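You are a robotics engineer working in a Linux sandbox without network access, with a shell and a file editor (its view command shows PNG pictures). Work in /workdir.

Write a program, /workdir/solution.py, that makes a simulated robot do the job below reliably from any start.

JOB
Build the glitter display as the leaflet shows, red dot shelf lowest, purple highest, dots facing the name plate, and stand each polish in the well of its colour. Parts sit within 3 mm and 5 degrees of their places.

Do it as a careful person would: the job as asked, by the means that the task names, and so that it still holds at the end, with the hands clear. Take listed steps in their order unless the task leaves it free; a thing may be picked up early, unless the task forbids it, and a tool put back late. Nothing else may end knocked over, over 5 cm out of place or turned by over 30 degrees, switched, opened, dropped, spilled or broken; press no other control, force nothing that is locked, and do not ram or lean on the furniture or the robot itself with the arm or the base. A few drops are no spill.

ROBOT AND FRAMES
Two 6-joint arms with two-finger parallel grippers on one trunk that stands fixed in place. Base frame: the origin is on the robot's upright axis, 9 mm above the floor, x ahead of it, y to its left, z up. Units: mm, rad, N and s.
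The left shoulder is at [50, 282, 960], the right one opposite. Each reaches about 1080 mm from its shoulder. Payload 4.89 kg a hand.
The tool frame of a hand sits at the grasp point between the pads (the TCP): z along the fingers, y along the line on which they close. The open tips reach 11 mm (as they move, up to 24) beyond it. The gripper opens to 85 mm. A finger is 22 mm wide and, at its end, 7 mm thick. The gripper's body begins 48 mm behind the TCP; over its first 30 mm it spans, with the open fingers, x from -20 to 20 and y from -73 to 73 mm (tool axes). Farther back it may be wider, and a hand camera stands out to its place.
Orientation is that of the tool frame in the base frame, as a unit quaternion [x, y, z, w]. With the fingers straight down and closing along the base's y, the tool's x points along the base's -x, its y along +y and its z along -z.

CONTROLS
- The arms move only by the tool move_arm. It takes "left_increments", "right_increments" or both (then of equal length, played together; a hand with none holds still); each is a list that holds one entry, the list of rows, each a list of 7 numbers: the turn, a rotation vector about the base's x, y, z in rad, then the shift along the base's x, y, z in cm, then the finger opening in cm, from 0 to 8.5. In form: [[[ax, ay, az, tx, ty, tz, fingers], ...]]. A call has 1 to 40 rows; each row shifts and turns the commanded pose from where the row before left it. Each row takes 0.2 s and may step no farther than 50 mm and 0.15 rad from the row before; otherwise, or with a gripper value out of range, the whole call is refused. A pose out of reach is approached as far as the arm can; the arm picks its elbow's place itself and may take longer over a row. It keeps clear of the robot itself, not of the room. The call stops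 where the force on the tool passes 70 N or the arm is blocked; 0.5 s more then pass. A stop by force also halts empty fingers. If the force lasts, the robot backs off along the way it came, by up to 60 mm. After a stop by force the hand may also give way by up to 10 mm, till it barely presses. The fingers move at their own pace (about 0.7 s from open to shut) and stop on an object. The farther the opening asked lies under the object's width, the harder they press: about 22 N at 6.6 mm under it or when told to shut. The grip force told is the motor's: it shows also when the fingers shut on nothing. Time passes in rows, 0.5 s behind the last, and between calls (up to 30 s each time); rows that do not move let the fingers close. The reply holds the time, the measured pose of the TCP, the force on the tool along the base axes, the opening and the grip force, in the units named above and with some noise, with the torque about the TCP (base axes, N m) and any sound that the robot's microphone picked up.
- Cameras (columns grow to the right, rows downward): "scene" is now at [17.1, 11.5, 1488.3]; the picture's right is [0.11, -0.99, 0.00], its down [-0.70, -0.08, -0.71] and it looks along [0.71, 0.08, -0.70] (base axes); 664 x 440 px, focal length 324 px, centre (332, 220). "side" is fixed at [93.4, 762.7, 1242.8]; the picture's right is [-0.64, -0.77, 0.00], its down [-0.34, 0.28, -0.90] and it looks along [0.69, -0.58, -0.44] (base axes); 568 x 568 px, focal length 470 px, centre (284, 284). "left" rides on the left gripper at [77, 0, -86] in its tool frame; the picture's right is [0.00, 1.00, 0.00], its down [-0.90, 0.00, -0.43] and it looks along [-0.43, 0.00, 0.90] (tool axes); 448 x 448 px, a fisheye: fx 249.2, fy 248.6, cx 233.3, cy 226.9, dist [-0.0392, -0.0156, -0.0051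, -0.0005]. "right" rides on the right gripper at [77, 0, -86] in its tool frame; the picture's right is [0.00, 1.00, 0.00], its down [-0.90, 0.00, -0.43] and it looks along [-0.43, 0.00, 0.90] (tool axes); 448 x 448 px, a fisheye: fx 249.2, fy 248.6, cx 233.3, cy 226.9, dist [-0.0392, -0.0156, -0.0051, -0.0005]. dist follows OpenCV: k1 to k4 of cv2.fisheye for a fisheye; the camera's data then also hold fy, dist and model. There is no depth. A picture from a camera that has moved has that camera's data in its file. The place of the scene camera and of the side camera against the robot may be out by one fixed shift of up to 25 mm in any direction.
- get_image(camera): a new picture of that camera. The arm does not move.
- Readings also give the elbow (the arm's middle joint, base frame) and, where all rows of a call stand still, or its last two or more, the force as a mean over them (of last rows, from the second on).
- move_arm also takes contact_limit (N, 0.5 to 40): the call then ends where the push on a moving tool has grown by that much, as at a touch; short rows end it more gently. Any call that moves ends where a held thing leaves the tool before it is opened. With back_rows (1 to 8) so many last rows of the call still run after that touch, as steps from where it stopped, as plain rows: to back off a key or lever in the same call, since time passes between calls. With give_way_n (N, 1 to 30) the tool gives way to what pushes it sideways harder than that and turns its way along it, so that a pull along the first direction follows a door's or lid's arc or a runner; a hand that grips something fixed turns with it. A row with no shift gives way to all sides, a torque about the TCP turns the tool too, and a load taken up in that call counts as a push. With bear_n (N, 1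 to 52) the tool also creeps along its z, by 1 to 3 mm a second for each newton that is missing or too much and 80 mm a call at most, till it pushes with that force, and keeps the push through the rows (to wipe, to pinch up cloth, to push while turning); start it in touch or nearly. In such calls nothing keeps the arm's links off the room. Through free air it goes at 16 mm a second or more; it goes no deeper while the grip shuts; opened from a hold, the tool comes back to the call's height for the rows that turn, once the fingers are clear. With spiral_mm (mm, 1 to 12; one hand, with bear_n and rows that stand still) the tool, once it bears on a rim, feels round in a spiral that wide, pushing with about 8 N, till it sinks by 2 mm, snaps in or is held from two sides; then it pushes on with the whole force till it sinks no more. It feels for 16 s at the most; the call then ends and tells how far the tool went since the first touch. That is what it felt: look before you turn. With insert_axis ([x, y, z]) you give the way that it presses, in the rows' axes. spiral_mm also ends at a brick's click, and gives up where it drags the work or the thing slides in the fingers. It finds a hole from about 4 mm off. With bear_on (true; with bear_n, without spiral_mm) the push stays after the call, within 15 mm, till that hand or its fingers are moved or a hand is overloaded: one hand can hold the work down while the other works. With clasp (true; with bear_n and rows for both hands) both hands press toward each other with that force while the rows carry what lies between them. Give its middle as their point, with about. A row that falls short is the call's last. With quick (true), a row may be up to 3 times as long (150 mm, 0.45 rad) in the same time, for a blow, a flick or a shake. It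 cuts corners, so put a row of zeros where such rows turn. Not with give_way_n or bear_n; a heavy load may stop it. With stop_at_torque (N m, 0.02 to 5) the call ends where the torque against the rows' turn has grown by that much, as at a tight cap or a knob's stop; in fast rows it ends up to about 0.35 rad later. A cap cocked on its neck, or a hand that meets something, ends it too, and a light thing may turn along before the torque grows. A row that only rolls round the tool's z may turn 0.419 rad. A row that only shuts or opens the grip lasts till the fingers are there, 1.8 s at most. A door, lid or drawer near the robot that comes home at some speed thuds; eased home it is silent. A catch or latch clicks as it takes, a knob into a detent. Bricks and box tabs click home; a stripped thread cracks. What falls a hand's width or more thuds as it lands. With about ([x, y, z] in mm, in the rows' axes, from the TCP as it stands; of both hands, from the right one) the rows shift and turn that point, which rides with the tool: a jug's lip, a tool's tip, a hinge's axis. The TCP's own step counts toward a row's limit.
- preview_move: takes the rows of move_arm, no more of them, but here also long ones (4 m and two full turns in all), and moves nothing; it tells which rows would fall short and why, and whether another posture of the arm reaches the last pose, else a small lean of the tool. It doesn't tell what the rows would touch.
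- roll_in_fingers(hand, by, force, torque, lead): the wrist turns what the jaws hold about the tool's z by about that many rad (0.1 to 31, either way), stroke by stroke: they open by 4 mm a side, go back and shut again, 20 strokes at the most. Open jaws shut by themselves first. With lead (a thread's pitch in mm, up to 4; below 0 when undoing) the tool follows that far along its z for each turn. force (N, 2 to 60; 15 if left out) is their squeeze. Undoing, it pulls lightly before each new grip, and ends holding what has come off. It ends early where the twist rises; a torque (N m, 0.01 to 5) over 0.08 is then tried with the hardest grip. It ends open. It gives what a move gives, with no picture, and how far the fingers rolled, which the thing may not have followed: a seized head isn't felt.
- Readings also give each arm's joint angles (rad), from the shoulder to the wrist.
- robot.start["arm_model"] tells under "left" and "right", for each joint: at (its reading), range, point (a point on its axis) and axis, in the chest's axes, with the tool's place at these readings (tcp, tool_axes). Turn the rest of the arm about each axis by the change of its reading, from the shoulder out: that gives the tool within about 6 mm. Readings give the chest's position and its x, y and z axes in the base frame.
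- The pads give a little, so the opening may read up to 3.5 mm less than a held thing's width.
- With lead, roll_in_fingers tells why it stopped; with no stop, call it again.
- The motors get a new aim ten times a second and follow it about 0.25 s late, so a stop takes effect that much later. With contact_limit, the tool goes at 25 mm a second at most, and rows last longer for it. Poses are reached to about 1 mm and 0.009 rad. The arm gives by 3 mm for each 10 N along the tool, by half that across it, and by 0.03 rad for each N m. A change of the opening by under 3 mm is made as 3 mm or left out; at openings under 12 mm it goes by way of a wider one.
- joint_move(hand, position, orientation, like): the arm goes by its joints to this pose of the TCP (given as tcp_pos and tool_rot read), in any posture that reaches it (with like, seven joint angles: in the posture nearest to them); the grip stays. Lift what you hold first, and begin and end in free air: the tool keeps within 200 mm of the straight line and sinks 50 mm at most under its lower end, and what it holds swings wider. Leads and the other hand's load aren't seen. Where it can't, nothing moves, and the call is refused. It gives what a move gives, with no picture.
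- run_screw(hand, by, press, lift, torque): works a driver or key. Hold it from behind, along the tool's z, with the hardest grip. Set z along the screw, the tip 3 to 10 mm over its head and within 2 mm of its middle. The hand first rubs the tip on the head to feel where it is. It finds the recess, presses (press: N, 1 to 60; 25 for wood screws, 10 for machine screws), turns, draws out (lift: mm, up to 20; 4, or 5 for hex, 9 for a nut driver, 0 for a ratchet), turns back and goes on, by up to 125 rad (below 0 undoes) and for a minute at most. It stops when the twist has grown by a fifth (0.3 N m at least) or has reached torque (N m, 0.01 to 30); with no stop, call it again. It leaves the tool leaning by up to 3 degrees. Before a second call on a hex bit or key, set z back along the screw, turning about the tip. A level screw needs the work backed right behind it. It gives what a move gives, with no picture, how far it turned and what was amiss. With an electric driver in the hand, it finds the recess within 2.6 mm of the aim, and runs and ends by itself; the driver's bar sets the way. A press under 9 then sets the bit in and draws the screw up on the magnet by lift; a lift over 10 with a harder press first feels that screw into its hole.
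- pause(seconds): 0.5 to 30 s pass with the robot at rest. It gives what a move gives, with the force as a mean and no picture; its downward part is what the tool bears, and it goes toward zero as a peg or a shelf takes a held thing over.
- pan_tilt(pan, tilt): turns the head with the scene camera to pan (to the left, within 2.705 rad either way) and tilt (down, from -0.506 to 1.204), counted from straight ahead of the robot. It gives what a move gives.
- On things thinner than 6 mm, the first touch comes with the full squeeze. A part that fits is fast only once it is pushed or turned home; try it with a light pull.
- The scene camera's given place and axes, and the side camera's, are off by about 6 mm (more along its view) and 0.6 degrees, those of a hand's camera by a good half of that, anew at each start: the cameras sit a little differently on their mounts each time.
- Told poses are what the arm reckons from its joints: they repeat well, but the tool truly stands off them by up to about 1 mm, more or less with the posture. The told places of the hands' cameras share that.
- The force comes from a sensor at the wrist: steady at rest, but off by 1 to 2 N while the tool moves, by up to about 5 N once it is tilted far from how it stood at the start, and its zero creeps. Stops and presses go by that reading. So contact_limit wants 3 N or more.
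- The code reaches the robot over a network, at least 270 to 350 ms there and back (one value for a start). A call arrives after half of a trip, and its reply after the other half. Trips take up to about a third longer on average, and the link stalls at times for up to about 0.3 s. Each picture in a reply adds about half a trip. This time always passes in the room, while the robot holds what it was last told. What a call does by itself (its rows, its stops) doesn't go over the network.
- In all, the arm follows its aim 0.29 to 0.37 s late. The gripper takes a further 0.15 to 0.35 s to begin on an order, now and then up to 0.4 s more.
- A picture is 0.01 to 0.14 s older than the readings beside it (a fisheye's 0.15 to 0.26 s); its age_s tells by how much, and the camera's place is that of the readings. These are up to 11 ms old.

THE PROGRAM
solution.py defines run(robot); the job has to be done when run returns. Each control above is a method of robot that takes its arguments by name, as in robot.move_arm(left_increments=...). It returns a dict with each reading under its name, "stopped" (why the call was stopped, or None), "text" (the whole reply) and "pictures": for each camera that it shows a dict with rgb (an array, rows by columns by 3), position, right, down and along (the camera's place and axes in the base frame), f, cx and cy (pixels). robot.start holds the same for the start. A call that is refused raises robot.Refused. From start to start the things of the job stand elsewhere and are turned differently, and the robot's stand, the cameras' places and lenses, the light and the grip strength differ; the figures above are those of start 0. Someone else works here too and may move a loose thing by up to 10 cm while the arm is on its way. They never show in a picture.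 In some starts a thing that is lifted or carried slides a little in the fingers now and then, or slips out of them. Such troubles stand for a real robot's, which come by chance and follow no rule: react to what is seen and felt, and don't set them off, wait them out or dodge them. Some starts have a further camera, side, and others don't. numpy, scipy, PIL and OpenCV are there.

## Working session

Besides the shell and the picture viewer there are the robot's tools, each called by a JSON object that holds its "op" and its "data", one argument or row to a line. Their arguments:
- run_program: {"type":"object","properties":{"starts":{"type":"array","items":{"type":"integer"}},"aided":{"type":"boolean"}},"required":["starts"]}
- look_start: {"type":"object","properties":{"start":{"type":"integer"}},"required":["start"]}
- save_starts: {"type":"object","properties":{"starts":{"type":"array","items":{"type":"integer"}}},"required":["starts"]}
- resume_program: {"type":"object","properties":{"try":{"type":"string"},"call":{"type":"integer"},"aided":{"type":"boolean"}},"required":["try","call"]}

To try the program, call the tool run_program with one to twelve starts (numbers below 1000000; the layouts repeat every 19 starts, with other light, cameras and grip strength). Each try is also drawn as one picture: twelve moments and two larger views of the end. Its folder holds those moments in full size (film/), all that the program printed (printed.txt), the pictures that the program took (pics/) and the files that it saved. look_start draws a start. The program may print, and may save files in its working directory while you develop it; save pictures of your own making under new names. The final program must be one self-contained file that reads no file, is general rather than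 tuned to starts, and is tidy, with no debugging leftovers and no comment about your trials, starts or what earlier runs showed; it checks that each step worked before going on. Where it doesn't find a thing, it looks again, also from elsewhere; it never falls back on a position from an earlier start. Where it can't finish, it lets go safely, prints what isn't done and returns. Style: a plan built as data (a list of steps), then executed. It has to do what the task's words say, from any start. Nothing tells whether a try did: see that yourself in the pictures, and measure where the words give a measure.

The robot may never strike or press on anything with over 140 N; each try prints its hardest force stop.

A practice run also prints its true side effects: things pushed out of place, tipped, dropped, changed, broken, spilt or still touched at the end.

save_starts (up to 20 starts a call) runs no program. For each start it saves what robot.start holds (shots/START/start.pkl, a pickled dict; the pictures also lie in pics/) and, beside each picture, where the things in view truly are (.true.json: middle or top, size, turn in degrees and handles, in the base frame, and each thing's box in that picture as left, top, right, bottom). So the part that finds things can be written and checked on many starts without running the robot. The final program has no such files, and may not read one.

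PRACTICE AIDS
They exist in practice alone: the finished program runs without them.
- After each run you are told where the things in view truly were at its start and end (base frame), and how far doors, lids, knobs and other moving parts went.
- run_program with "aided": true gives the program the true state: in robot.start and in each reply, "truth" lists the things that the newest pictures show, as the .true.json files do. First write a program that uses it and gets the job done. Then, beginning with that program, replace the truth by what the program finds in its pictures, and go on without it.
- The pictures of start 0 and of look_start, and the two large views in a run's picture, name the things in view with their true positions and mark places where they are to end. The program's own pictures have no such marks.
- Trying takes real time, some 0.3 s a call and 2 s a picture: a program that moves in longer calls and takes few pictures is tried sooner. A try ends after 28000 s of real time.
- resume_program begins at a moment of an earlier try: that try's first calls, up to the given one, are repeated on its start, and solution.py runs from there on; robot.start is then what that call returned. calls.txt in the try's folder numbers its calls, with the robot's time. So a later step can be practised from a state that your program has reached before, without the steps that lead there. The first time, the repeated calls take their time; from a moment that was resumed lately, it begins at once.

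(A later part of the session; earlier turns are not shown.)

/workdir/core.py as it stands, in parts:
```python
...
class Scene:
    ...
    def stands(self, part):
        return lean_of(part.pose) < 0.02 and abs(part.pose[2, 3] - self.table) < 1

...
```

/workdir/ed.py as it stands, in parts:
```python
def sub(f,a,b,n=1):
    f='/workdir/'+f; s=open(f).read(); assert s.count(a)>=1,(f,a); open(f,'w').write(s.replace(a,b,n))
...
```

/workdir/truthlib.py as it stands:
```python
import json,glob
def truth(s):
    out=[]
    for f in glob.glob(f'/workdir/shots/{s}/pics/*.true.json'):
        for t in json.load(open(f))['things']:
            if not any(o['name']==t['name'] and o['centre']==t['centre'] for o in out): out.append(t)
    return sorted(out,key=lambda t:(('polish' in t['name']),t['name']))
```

```bash
cd /workdir && cat src/7_planner.py src/8_plan.py
```

```text
# ---------------------------------------------------------------------------------------------
# Choosing grasps and routes
# ---------------------------------------------------------------------------------------------

HOVER = 45          # the height of the last look over a part's place
CRUISE = 100        # an empty hand travels at least so high over the table
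SLIDE = 40          # the plinth is drawn nearer by so much at the most
AWKWARD = 7         # a cost from which a pose is better avoided
LINK_RADIUS = 46


def clearance(centres, radii, parts, enough=25):
    """For each part, its distance from each row of balls."""
    radii = np.broadcast_to(radii, centres.shape[:2])
    distances = np.full((len(parts), len(centres)), float(enough))
    for part, least in zip(parts, distances):
        skin = apply(part.pose, part.shape.skin)
        beyond = np.maximum(skin.min(0) - centres, centres - skin.max(0))
        near = np.maximum(np.maximum(beyond[..., 0], beyond[..., 1]), beyond[..., 2]) < radii + enough
        np.minimum.at(least, np.nonzero(near)[0], part.distance(centres[near]) - radii[near])
    return distances


class Grasps:
    """The ways to hold a shape, as tool poses in its frame, while it is turned from one pose into another."""

    def __init__(self, shape, start=UPRIGHT, end=UPRIGHT):
        ups, rows = np.array([start[2, :3], end[2, :3]]), []
        floors = [(up, shape.hem if up[2] > 0.9 else np.min(shape.skin @ up) + 2.5) for up in ups]
        for (point, axis, width, cost), angle, sign in product(shape.pinches, np.radians(range(0, 360, 6)), (1, -1)):
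            along = Rotation.from_rotvec(angle * axis).apply(np.roll(axis, 1))
            leans = np.arccos(np.clip(-ups @ along, -1, 1))
            if leans.max() > 1.06:
                continue
            tool = frame(point + (11 - fingertip(width)) * along)
            tool[:3, :3] = np.c_[np.cross(sign * axis, along), sign * axis, along]
            for up, floor in floors:
                lift = max(0, floor - np.min(apply(tool, grid([-11, 11], [0], [fingertip(width)])) @ up))
                tool, cost = shifted(tool, lift * up), cost + 0.3 * lift
            centres, radii = hand_balls(width)
            if np.max(abs(ups @ axis)) < 0.7 and np.min((shape.distance(apply(tool, centres)) - radii)[radii > 4]) > -0.5:
                # A thin part can be taken askew: it swings into line as the fingers shut.
                manners = [(0, 12, 0), (0, 6, 2)] + [(skew, 28, 8) for skew in (-0.42, 0.42) if width <= 12]
                rows += [(tool, tool @ frame(turn=skew * X), width, width + play, cost + 1.25 * leans @ leans + extra)
                         for skew, play, extra in manners]
        self.count = len(rows)
        self.holding, self.taking, self.widths, self.openings, self.costs = (
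            np.array([row[i] for row in rows]) for i in range(5))


@dataclass
class Move:
    """One arm's carrying of a part from where it is to a goal."""
    arm: Arm
    part: Part
    taking: np.ndarray      # the tool's pose in the part's frame before the fingers shut
    holding: np.ndarray     # and after
    width: float
    opening: float
    goal: np.ndarray
    final: bool             # whether the goal is the part's seat and not a spot on the table
    cost: float


class Planner:
    def __init__(self, arms, scene):
        self.arms, self.scene = arms, scene

    def tool_costs(self, arm, tools, openings, obstacles):
        """How awkward it is for the arm to take or leave a part at each tool pose; infinite if it cannot."""
        stretch = np.maximum(arm.stretch(tools), arm.stretch(shifted(tools, HOVER * Z)))
        roll = abs(arm.roll(tools))
        possible = (stretch < STRETCH_LIMIT - 2) & (roll < ROLL_LIMIT) & (tools[:, 2, 2] < -0.45)
        costs = np.where(possible, 2 * ramp(stretch, 770, STRETCH_LIMIT) ** 2 + 0.15 * roll, np.inf)
        for opening in set(openings[possible]):
            chosen = possible & (openings == opening)
            hand, radii = hand_balls(opening)
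            links = arm.link_balls(tools[chosen])
            centres = np.concatenate([apply(tools[chosen], hand), links], 1)
            radii = np.r_[radii, np.full(links.shape[1], LINK_RADIUS)]
            bulky = radii > 20
            room = np.min([clearance(centres + rise * Z, radii + 5 * bulky, obstacles, 12) for rise in (0, 20, HOVER)], 0)
            height = np.min((centres[..., 2] - radii)[:, bulky], 1) - self.scene.table
            costs[chosen] += np.where((room.min(0) > 0.3) & (height > 15),
                                      4 * np.sum(ramp(room, 12, 0) ** 3, 0) + ramp(height, 100, 15), np.inf)
        return costs

    def options(self, shape, pose, tools, openings, so_far, obstacles):
        """For each arm and grasp: the cost with the shape at that pose, and the best of its turns that look alike."""
        turns = shape.turns() if lean_of(pose) < 0.1 else UPRIGHT[None]
        count = len(turns)
        costs = np.zeros((count, len(self.arms), len(tools))) + so_far
        for index, arm in enumerate(self.arms):
            usable = np.isfinite(costs[0, index])
            poses = (pose @ turns[:, None] @ tools[usable]).reshape(-1, 4, 4)
            costs[:, index, usable] += self.tool_costs(arm, poses, np.tile(openings[usable], count),
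                                                       obstacles).reshape(count, -1)
        return costs.min(0), turns[costs.argmin(0)]

    def taking(self, part, grasps, obstacles):
        return self.options(part.shape, part.pose, grasps.taking, grasps.openings, grasps.costs, obstacles)

    def leaving(self, part, grasps, goal, so_far):
        return self.options(part.shape, goal, grasps.holding, grasps.widths + part.shape.play, so_far,
                            self.scene.others(part))

    def gets_cut_off(self, part, built):
        """Whether the part can be taken now, but hardly once the given parts stand."""
        grasps, around = Grasps(part.shape, part.pose), self.scene.others(part)
        return self.taking(part, grasps, around + built)[0].min() > self.taking(part, grasps, around)[0].min() + 6

    def moves(self, part, rest, goals, final=False):
        """The best move to each of the goals that the part can be taken to; in all it lies in the same way."""
        grasps = Grasps(part.shape, part.pose, rest)
        if grasps.count:
            taking, turns = self.taking(part, grasps, self.scene.others(part))
            for goal in goals if np.isfinite(taking.min()) else []:
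                costs, end_turns = self.leaving(part, grasps, goal, taking)
                arm, i = best = np.unravel_index(costs.argmin(), costs.shape)
                if np.isfinite(costs[best]):
                    yield Move(self.arms[arm], part, turns[best] @ grasps.taking[i], turns[best] @ grasps.holding[i],
                               grasps.widths[i], grasps.openings[i], goal @ end_turns[best] @ inverse(turns[best]),
                               final, costs[best])

    def stopovers(self, part, rest, seat):
        """Moves that leave the part on the table in the given rest, with the cost of going on from there."""
        ends = [UPRIGHT, *(ON_END if len(part.shape.rests) > 3 else [])]
        onward = [grasps for grasps in (Grasps(part.shape, rest, end) for end in ends) if grasps.count][0]
        if rest is UPRIGHT:
            later = self.leaving(part, onward, seat, onward.costs)[0]
        else:
            later = onward.costs + (25 if Grasps(part.shape, rest).count else 50)
        for move in islice(self.moves(part, rest, self.spots(part, rest)[:200]), 30):
            again = self.options(part.shape, move.goal, onward.taking, onward.openings, later, self.scene.others(part))[0]
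            yield replace(move, cost=move.cost + 4 + again.min())

    def next_move(self, part, seat, direct=True):
        """The move that takes the part to its seat, or else to a spot from where it is easier to take it there."""
        moves = list(self.moves(part, UPRIGHT, [seat], True)) if direct and self.scene.stands(part) else []
        for rest in part.shape.rests:
            if min((move.cost for move in moves), default=np.inf) > (5 if rest is UPRIGHT else 30):
                moves += self.stopovers(part, rest, seat)
        moves = [move for move in moves if np.isfinite(move.cost)]
        if not moves:
            raise Trouble("no way was found to take it to its seat")
        return min(moves, key=lambda move: move.cost)

    def plinth_move(self, steps):
        """The short slide of the plinth that brings the seats of these steps into easy reach, if they are not."""
        plinth, around = self.scene.plinth, self.scene.others(self.scene.plinth)
        seats = [(step, Grasps(step.part.shape)) for step in steps]

        def worst_seat(pose):
            return max(self.options(step.part.shape, pose @ step.seat, grasps.holding, grasps.widths, grasps.costs,
                                    [replace(plinth, pose=pose)])[0].min() for step, grasps in seats)

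        moves, now = [], worst_seat(plinth.pose)
        if now > AWKWARD:
            grasps = Grasps(plinth.shape)
            taking = self.taking(plinth, grasps, around)[0]
            for shift in np.r_[SLIDE * circle(12), 0.6 * SLIDE * circle(12)]:
                goal = shifted(plinth.pose, shift)
                if min(replace(plinth, pose=goal).distance(apply(part.pose, part.shape.skin)).min() for part in around) > 10:
                    costs = self.leaving(plinth, grasps, goal, taking)[0]
                    arm, i = np.unravel_index(costs.argmin(), costs.shape)
                    moves.append(Move(self.arms[arm], plinth, grasps.taking[i], grasps.holding[i], grasps.widths[i],
                                      grasps.widths[i] + 6, goal, False, worst_seat(goal) + 0.1 * costs.min()))
        return min((move for move in moves if move.cost < now), key=lambda move: move.cost, default=None)

    def spots(self, part, rest):
        """Free poses on the table, those in easy reach of both arms first."""
        yaws = np.arange(12 // (part.shape.symmetry or 12) if rest is UPRIGHT else 12) * np.pi / 6
        places = grid(range(560, 1000, 40), range(-480, 481, 40), [self.scene.table])
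        poses = np.array([frame(place, yaw * Z) for place in places for yaw in yaws]) @ part.shape.set_down(rest, 0)
        poses = poses[self.scene.on_table(apply(poses, part.shape.skin)).all(1)]
        room = clearance(apply(poses, part.shape.skin), 0, self.scene.others(part), 60).min(0)
        far = np.max([norm(poses[:, :3, 3] - arm.root) for arm in self.arms], 0)
        return [poses[i] for i in np.argsort(far - 2 * room) if room[i] > 20]

    def free_rise(self, arm, poses, opening):
        """How far each of the poses has to be raised for the arm and its load to be clear of everything."""
        hand, radii = hand_balls(opening)
        if arm.load:
            skin = apply(arm.held, arm.load.shape.skin)
            hand, radii = np.r_[hand, skin], np.r_[radii, np.full(len(skin), 4)]
        rises = np.zeros(len(poses))
        for rise in range(0, 300, 10):
            raised = arm.drawn_in(shifted(poses, rise * Z))
            centres, obstacles = apply(raised, hand), self.scene.others(arm.load)
            rises[(np.min(centres[..., 2] - radii, 1) < self.scene.table + (12 if arm.load else CRUISE))
                  | (clearance(centres, radii, obstacles).min(0) < 15)
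                  | (clearance(arm.link_balls(raised), LINK_RADIUS, obstacles).min(0) < 20)] = rise + 10
        return rises

    def route(self, arm, goal):
        """Poses that lead up, across and down to the goal. A load is carried no higher than it has to be."""
        if not self.scene.others():
            return list(arm.sweep(arm.aim, goal))
        across = arm.sweep(arm.aim, goal)
        if arm.load:
            across[:, 2, 3] = across[:, 2, 3].min()
        heights = across[:, 2, 3] + self.free_rise(arm, across, arm.opening if arm.load else WIDE)
        apart = abs(np.arange(len(across)) - np.arange(len(across))[:, None])
        heights[[0, -1]] = np.maximum(heights[[0, -1]], (arm.aim[2, 3], goal[2, 3]))
        across[:, 2, 3] = np.max(heights - 25 * np.maximum(apart - 1, 0), 1)
        across = arm.drawn_in(across)
        return [across[0], *across, across[-1], goal]


# ---------------------------------------------------------------------------------------------
# The job
# ---------------------------------------------------------------------------------------------

@dataclass(eq=False)
class Step:
    part: Part
    seat: np.ndarray            # the part's pose in the plinth's frame
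    needs: list                 # the steps that have to be done before
    way_in: tuple = ((0, 0, HOVER), (0, 0, 13))     # the places that the part passes, from its seat


def make_plan():
    """The leaflet's steps, in its order."""
    cheeks = [Step(Part(f"{side} cheek", cheek_shape()), frame((x, CHEEK_Y, SLOT_FLOOR)), [])
              for side, x in (("left", -CHEEK_X), ("right", CHEEK_X))]
    shelves = []
    for row, (y, z) in zip(ROWS, STEPS):
        shelves.append(Step(Part(f"{row[0]} dot shelf", shelf_shape(row)), frame((0, CHEEK_Y + y, SLOT_FLOOR + z)),
                            cheeks + shelves, way_in=((0, -4, HOVER), (0, -4, 20), (0, 0, 17))))
    polishes = [Step(Part(f"{colour} polish", polish_shape(colour)), shelf.seat @ frame((x, 0, WELL_FLOOR)), shelves)
                for shelf, row in zip(shelves, ROWS) for colour, x in zip(row, well_places(row))]
    plate = Step(Part("name plate", plate_shape()), frame((0, PLATE_Y, SLOT_FLOOR)), shelves)
    return [*cheeks, *shelves, *reversed(polishes), plate]
```

```bash
cd /workdir && cat src/9_job.py tail.py build.py ed.py fakesim.py
```

```text
SURVEYS = ([(720, 120, 0.26), (840, 180, 0.17), (720, 340, 0.26), (840, 460, 0.17), (720, 560, 0.26)],
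           [(560, 350, 0), (620, 20, 0), (820, 20, 0.4), (900, 320, 0.5), (860, 640, 0.35), (620, 700, 0.1)])
IN_HAND = np.array([6, 1e-3, 6, 1e-5, 0.15, 1e-5])      # the ways in which a part can slide between the pads
TRIES = 10


class Builder:
    def __init__(self, robot, plan):
        self.robot, self.plan = robot, plan
        self.arms = [Arm(robot, name) for name in ("left", "right")]
        self.scene = Scene([step.part for step in plan])
        self.planner = Planner(self.arms, self.scene)

    # Looking for parts

    def viewpoint(self, arm, x, y, tilt):
        """The tool pose that holds the camera high over (x, y)."""
        pose = frame(turn=-tilt * Y) @ DOWN
        return arm.drawn_in(shifted(pose, (x, y, arm.root[2] + 110) - pose[:3, :3] @ arm.told_mount[:3, 3]))

    def survey(self):
        """Looks over the whole table, and again from elsewhere if a part is still missing."""
        views = []
        for stations in SURVEYS:
            for arm in self.arms:
                pictures = []
                self.make_room(arm)
                for x, y, tilt in stations:
                    self.travel(arm, self.viewpoint(arm, x, arm.side * y, tilt))
                    pictures.append(arm.picture())
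                if arm.mount is arm.told_mount:
                    arm.mount = calibrate(pictures, arm.told_mount)
                views += map(arm.view, pictures)
            if self.scene.table is None:
                self.scene.find_table(views)
            if self.scene.table is not None:
                self.scene.identify(views, (480, -800), (1250, 900), fallen=stations is SURVEYS[-1])
            if not self.scene.missing():
                return

    def look_around(self, place):
        arm = min(self.arms, key=lambda arm: norm(place - arm.root) - 100 * (arm.aim is not arm.home))
        views = []
        for x, y in ((-130, -90), (0, -50), (0, 50), (-130, 90)):
            self.travel(arm, self.viewpoint(arm, place[0] + x, place[1] + y, 0.2))
            views.append(arm.look())
        return views

    def find(self, *needed):
        """Looks for the parts that have left their places, first near them and then everywhere."""
        for part in self.scene.missing():
            if not part.found and part.pose is not None:
                place = part.pose[:3, 3]
                views = self.look_around(place)
                self.scene.review(views, self.scene.others())
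                for fallen in (False, True):
                    self.scene.identify(views, place[:2] - 280, place[:2] + 280, fallen)
                note('refound', part, part.found)  #DBG
        if not all(part.found for part in needed):
            self.survey()
        for part in needed:
            if not part.found:
                raise Trouble(f"the {part.name} is not to be seen")

    # Moving

    def make_room(self, arm):
        for other in self.arms:
            if other is not arm and norm((other.aim - other.home)[:3, 3]) > 10:
                other.follow(self.planner.route(other, other.home))

    def travel(self, arm, goal):
        self.make_room(arm)
        arm.follow(self.planner.route(arm, goal), settle=2)

    def over(self, arm, tool):
        """The lowest pose over this one where the wide open hand is clear of everything."""
        return arm.drawn_in(shifted(tool, max(HOVER, *self.planner.free_rise(arm, tool[None], WIDE)) * Z))

    def let_go(self, arm):
        """Opens the fingers just enough, rises, and opens them wide."""
        if arm.asked == 0:
            arm.grip(arm.opening + (arm.load.shape.play if arm.load else 9))
        arm.load = None
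        clear = self.over(arm, arm.aim)
        arm.follow([arm.drawn_in(shifted(arm.aim, rise * Z)) for rise in (10, 25, HOVER)] + [clear])
        arm.grip(WIDE)

    def fit_in_hand(self, arm, view, held):
        pads = view.tool @ frame((fingertip(arm.opening) - 11) * Z)
        fit = self.scene.fit(arm.load, view.tool @ held, [view], freedom=IN_HAND, pivot=pads, reaches=(12, 9, 7, 5, 3, 2, 2))
        note('hand', arm.load, fit, view.tool @ held, pads)  #DBG
        return replace(fit, pose=inverse(view.tool) @ fit.pose)

    def take(self, move):
        arm, part, expected = move.arm, move.part, move.part.pose
        self.travel(arm, self.over(arm, expected @ move.taking))
        view = arm.look()
        self.scene.measure(part, view)
        around = [other for other in self.scene.others(part) if other.seat is None]
        self.scene.review([view], around)
        if gap(part.shape, expected, part.pose) > 6 or not all(other.found for other in around):
            raise Trouble("something has been moved")
        tool = part.pose @ move.taking
        arm.grip(move.opening)
        arm.feel([shifted(tool, 35 * Z), shifted(tool, 3 * Z), tool], 6)
        if arm.tool[2, 3] - tool[2, 3] > 2.5:
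            raise Trouble("the fingers met something on their way down")
        arm.grip(0)
        note('grip', part, arm.opening)  #DBG
        if abs(arm.opening - move.width) > 3.5:
            self.scene.lose(part)
            raise Trouble("the fingers did not get hold of it")
        miss = inverse(arm.tool) @ tool
        arm.load, arm.held = part, frame(miss[:3, 3] * (1, 0, 1), turn_of(miss) * Y) @ inverse(move.holding)

    def carry(self, move, step):
        arm, part, plinth = move.arm, move.part, self.scene.plinth
        self.take(move)
        taken, first = arm.held, self.fit_in_hand(arm, arm.look(), arm.held)
        goal, seat = move.goal, inverse(plinth.pose) @ move.goal

        def way_in():
            offsets = np.array(step.way_in) @ plinth.pose[:3, :3].T if move.final else [(0, 0, 20), (0, 0, 6)]
            return [shifted(goal @ inverse(arm.held), offset) for offset in (*offsets, 0)]

        self.travel(arm, way_in()[0])
        for _ in range(3):
            view = arm.look()
            again = self.fit_in_hand(arm, view, first.pose if part.shape.symmetry else taken)
            if gap(part.shape, first.pose, again.pose) > 2.5 and part.shape.symmetry:
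                arm.held = again.pose @ inverse(first.pose) @ taken
            part.pose = view.tool @ arm.held
            if not move.final:
                arm.feel([*way_in()[:-1], shifted(way_in()[-1], -5 * Z)], 4)
                break
            self.scene.measure(plinth, view)
            goal = plinth.pose @ seat
            if self.insert(arm, way_in()):
                break
            arm.follow([shifted(arm.aim, 10 * Z), *way_in()[-2::-1]], settle=2)
        else:
            raise Trouble("it would not go into its seat")
        part.pose, part.seat = goal, seat if move.final else None
        self.let_go(arm)
        if move.final:
            view = arm.look()
            self.scene.measure(plinth, view)
            note('seated', part, self.scene.fit(part, part.pose, [view]))  #DBG
            self.scene.review([view], [part])

    def insert(self, arm, way):
        """Lowers the load along the way, feeling round for its seat if need be; tells whether it went home."""
        *way, home = way
        for aside in np.r_[[(0, 0, 0)], 1.8 * circle(6)]:
            s = arm.feel([*way[:-1], shifted(way[-1], aside), shifted(home, aside - 4 * Z)], 7)
            short = arm.tool[2, 3] - home[2, 3]
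            note('insert', arm.load, short, aside[:2], bool(s))  #DBG
            if short < (2 if arm.load.shape.symmetry else 5):
                return True
            arm.follow([shifted(arm.aim, max(13 - short, 3) * Z)])
            way = [shifted(home, (arm.aim - home)[2, 3] * Z)]
        return False

    def recover(self):
        """Brings both hands back into free air, open and empty."""
        for arm in self.arms:
            if arm.load:
                part = arm.load
                part.pose = arm.tool @ arm.held
                arm.grip(0) if arm.opening > 6 else None
                self.scene.lose(part)
            if arm.asked < WIDE:
                self.let_go(arm)

    def bring(self, step, direct=True):
        """Takes a part to its seat, or only to a handy spot."""
        part, plinth = step.part, self.scene.plinth
        for _ in range(TRIES):
            try:
                self.recover()
                self.find(part, plinth)
                for seat in step.seat @ part.shape.turns():
                    if part.seat is None and gap(part.shape, part.pose, plinth.pose @ seat) < 3.5:
                        part.seat = seat
                if part.seat is not None:
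                    return
                move = self.planner.next_move(part, plinth.pose @ step.seat, direct)
                note('MOVE', part, move)  #DBG
                self.carry(move, step)
                if not direct:
                    return
            except Trouble as trouble:
                print(f"{part.name}: {trouble}")
                if 'not to be seen' in str(trouble) or 'no way' in str(trouble) or 'would not' in str(trouble): raise SystemError from None  #DBG

    def prepare(self):
        self.survey()
        self.find(self.scene.plinth)
        self.scene.mark_ground()
        move = self.planner.plinth_move([step for step in self.plan if step.part.shape.symmetry == 1])
        if move:
            note('MOVE', move.part, move)  #DBG
            self.take(move)
            move.arm.feel([move.goal @ move.holding], 25)
            self.scene.put(move.part, move.goal)
            self.let_go(move.arm)
            self.scene.measure(move.part, move.arm.look())
        for index, step in enumerate(self.plan):
            built = [replace(earlier.part, pose=self.scene.plinth.pose @ earlier.seat) for earlier in self.plan[:index]]
            if step.part.found and self.planner.gets_cut_off(step.part, built):
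                self.bring(step, direct=False)


def run(robot):
    plan = make_plan()
    builder = Builder(robot, plan)
    builder.prepare()
    for step in plan:
        if all(earlier.part.seat is not None for earlier in step.needs):
            builder.bring(step)
    builder.make_room(None)
    print("Not done:", [step.part.name for step in plan if step.part.seat is None])


# ---- development only ----
import pickle, traceback
np.set_printoptions(suppress=True, precision=1, linewidth=200)
DEV = dict(log=[], truth={}, last={})
def _f(v): return np.array2string(np.asarray(v, float), formatter={'float_kind': lambda x: f'{x:.1f}'})
def true_miss(part, pose):
    key = {'polish': part.name.split()[0] + ' glitter', 'cheek': 'cheek'}.get(part.kind, part.name)
    tt = [t for t in DEV['truth'] or [] if key in t['name']]
    if not tt: return ''
    mid = apply(pose, np.array([[0, 0, {'polish': 27, 'cheek': 45.6, 'shelf': 8, 'plate': 15, 'plinth': 11}[part.kind]]]))[0]
    t = min(tt, key=lambda t: norm(mid - t['centre']))
    yaw = (np.degrees(np.arctan2(pose[1, 0], pose[0, 0])) - t['yaw'] + 90) % 180 - 90
    return f" T{_f(mid - t['centre'])}" + (f' y{yaw:.1f}' if part.shape.symmetry else '') + (f" tilt{t['tilt']}" if t['tilt'] else '')
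def note(tag, part, *a):
    s = f"{len(DEV['log'])} {tag} {part.name if part else ''} "
    if a and isinstance(a[0], Fit):
        f = a[0]; ref = a[1] if len(a) > 1 else part.pose; piv = a[2] if len(a) > 2 else frame(ref[:3, 3])
        d = inverse(piv) @ f.pose @ inverse(ref) @ piv
        s += f"seen {f.seen:.2f} e {f.edges:.2f} p {f.paint:.2f} d{_f(d[:3, 3])}{_f(np.degrees(turn_of(d)))}" + true_miss(part, f.pose)
    elif a and isinstance(a[0], Move):
        m = a[0]; t = m.goal @ m.holding
        s += f"{m.arm.name} lean {180 - np.degrees(lean_of(t)):.0f} roll {m.arm.roll(part.pose @ m.taking):.1f}>{m.arm.roll(t):.1f} at {_f(apply(m.holding, np.array([[0, 0, fingertip(m.width) - 11]]))[0])} cost {m.cost:.1f} final {m.final} goal {_f(m.goal[:3, 3])}"
    else:
        s += ' '.join(_f(x) if isinstance(x, (np.ndarray, float)) else str(x) for x in a)
        if tag in ('insert', 'spiral'): s += ' F' + str([DEV['last'].get(h + '_ft_force') for h in ('left', 'right') if DEV['last'].get(h + '_opening', 99) < 70])
    print(s)
class Recorder:
    def __init__(s, robot):
        s.robot, s.start, s.Refused = robot, robot.start, robot.Refused
        DEV['truth'] = robot.start.get('truth'); DEV['log'].clear()
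    def __getattr__(s, name):
        def call(**kw):
            r = getattr(s.robot, name)(**kw)
            if r.get('pictures'): DEV['truth'] = r.get('truth')
            else: DEV['last'] = r
            DEV['log'].append((name, kw, dict(r, pictures={k: dict(p, rgb=None) for k, p in (r.get('pictures') or {}).items()})))
            return r
        return call
_run = run
def run(robot):
    import sys
    if type(robot).__name__ != 'Fake': globals()['print'] = lambda *a: open('notes.txt', 'a').write(' '.join(map(str, a)) + '\n')
    try: _run(Recorder(robot))
    except Exception: print(traceback.format_exc()[-900:])
    finally:
        if type(robot).__name__ != 'Fake': pickle.dump((dict(robot.start, pictures={k: dict(p, rgb=None) for k, p in robot.start['pictures'].items()}), DEV['log']), open('log.pkl', 'wb'))
import glob,sys
src=''.join(open(f).read() for f in sorted(glob.glob('/workdir/src/[0-9]*.py'))).rstrip()+'\n'
clean=''.join(l for l in src.splitlines(True) if '#DBG' not in l)
dev=src+open('/workdir/tail.py').read()
open('/workdir/core.py','w').write(clean); open('/workdir/dev.py','w').write(dev)
if len(sys.argv)>1: open('/workdir/solution.py','w').write(dev if sys.argv[1]=='dev' else clean)
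def sub(f,a,b,n=1):
    f='/workdir/'+f; s=open(f).read(); assert s.count(a)>=1,(f,a); open(f,'w').write(s.replace(a,b,n))
def between(f,a,b,new):
    f='/workdir/'+f; s=open(f).read(); i=s.index(a); j=s.index(b,i) if b else len(s); open(f,'w').write(s[:i]+new+s[j:])
"""Blind smoke test of the motion code: perfect robot, vision stubbed."""
import sys,pickle,time,dev
from dev import *
from truthlib import truth
class Fake:
    class Refused(Exception): pass
    def __init__(s,n):
        s.start=pickle.load(open(f'shots/{n}/start.pkl','rb')); s.p={h:frame(s.start[h+'_tcp_pos'],np.pi*Y) for h in('left','right')}; s.rows=0; s.w=0
    def move_arm(s,**k):
        h='left' if 'left_increments' in k else 'right'; R=np.array(k[h+'_increments'][0]); assert len(R)<=40 and norm(R[:,:3]).max()<.15 and norm(R[:,3:6]).max()<5
        for r in R: s.p[h]=nudged(s.p[h],np.r_[10*r[3:6],r[:3]],frame(s.p[h][:3,3])); a=B.arms[h=='right']; assert a.stretch(s.p[h])<815.5 and abs(a.roll(s.p[h]))<3.04,(a.stretch(s.p[h]),a.roll(s.p[h]))
        s.rows+=len(R)
        return {h+'_tcp_pos':s.p[h][:3,3],h+'_tool_rot':Rotation.from_matrix(s.p[h][:3,:3]).as_quat(),h+'_opening':R[-1,6]*10 or s.w,'stopped':None}
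n=int(sys.argv[1]); rob=Fake(n); plan=make_plan(); B=Builder(rob,plan); sc=B.scene; T=truth(n); sc.table=T[0]['foot_top_z'][0]
for p in sc.parts:
    tt=[t for t in T if {'polish':p.name.split()[0]+' glitter','cheek':'cheek'}.get(p.kind,p.name) in t['name']]
    t=tt[0] if tt else dict(centre=[800,560],yaw=0); tt and T.remove(t); sc.put(p,frame([*t['centre'][:2],sc.table],np.radians(t['yaw'])*Z))
    if p.name in sys.argv[2:]: p.pose=p.shape.set_down(p.pose@p.shape.rests[-1],sc.table)
B.survey=lambda:0; Arm.look=lambda s:s; sc.measure=sc.review=lambda *a:0; B.fit_in_hand=lambda a,v,h:Fit(h); sc.fit=lambda *a,**k:0
def nt(tag,part,*a):
    if tag=='MOVE':
        rob.w=a[0].width
        if part.name in sys.argv[2:]: note(tag,part,*a)
dev.note=nt; t0=time.time(); B.prepare()
for st in plan: B.bring(st)
print('rows',rob.rows,'cpu',time.time()-t0)
```

```bash
cd /workdir && python3 - <<'E'
from ed import *
sub('src/9_job.py',"if step.part.found and self.planner.gets_cut_off","if step.part.found and self.scene.stands(step.part) and self.planner.gets_cut_off")
E
python3 build.py dev && (timeout 500 python3 fakesim.py 7 "right cheek" "teal polish" "name plate" 2>&1 | tail -20 &  timeout 500 python3 fakesim.py 3 2>&1 | tail; wait)
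```

```text
rows 1357 cpu 26.859338521957397
0 MOVE right cheek right lean 0 roll -1.7>0.2 at [-5.5 50.0 68.0] cost 41.0 final False goal [920.0 -40.0 739.0]
0 MOVE right cheek left lean 54 roll 2.7>0.1 at [-9.9 50.0 68.0] cost 12.2 final False goal [640.0 320.0 731.0]
0 MOVE right cheek left lean 0 roll -1.5>-0.4 at [0.0 10.0 36.0] cost 0.3 final True goal [831.9 95.1 745.0]
0 MOVE teal polish right lean 3 roll 0.6>-1.1 at [-0.1 0.0 63.0] cost 32.6 final False goal [680.0 -40.0 748.0]
0 MOVE teal polish left lean 60 roll 1.3>-0.0 at [-3.8 0.0 63.0] cost 8.1 final False goal [640.0 400.0 731.0]
0 MOVE teal polish left lean 6 roll -0.1>-0.0 at [0.0 0.0 63.0] cost 0.0 final True goal [873.1 160.9 829.5]
0 MOVE name plate left lean 42 roll 1.0>0.1 at [-30.0 12.0 15.0] cost 39.4 final False goal [640.0 0.0 791.0]
0 MOVE name plate left lean 36 roll -0.9>0.0 at [0.0 0.0 31.4] cost 18.0 final False goal [720.0 -80.0 731.0]
0 MOVE name plate left lean 0 roll 0.0>1.3 at [26.8 -0.0 27.0] cost 8.7 final True goal [720.8 193.6 745.0]
rows 1804 cpu 60.03458046913147
```

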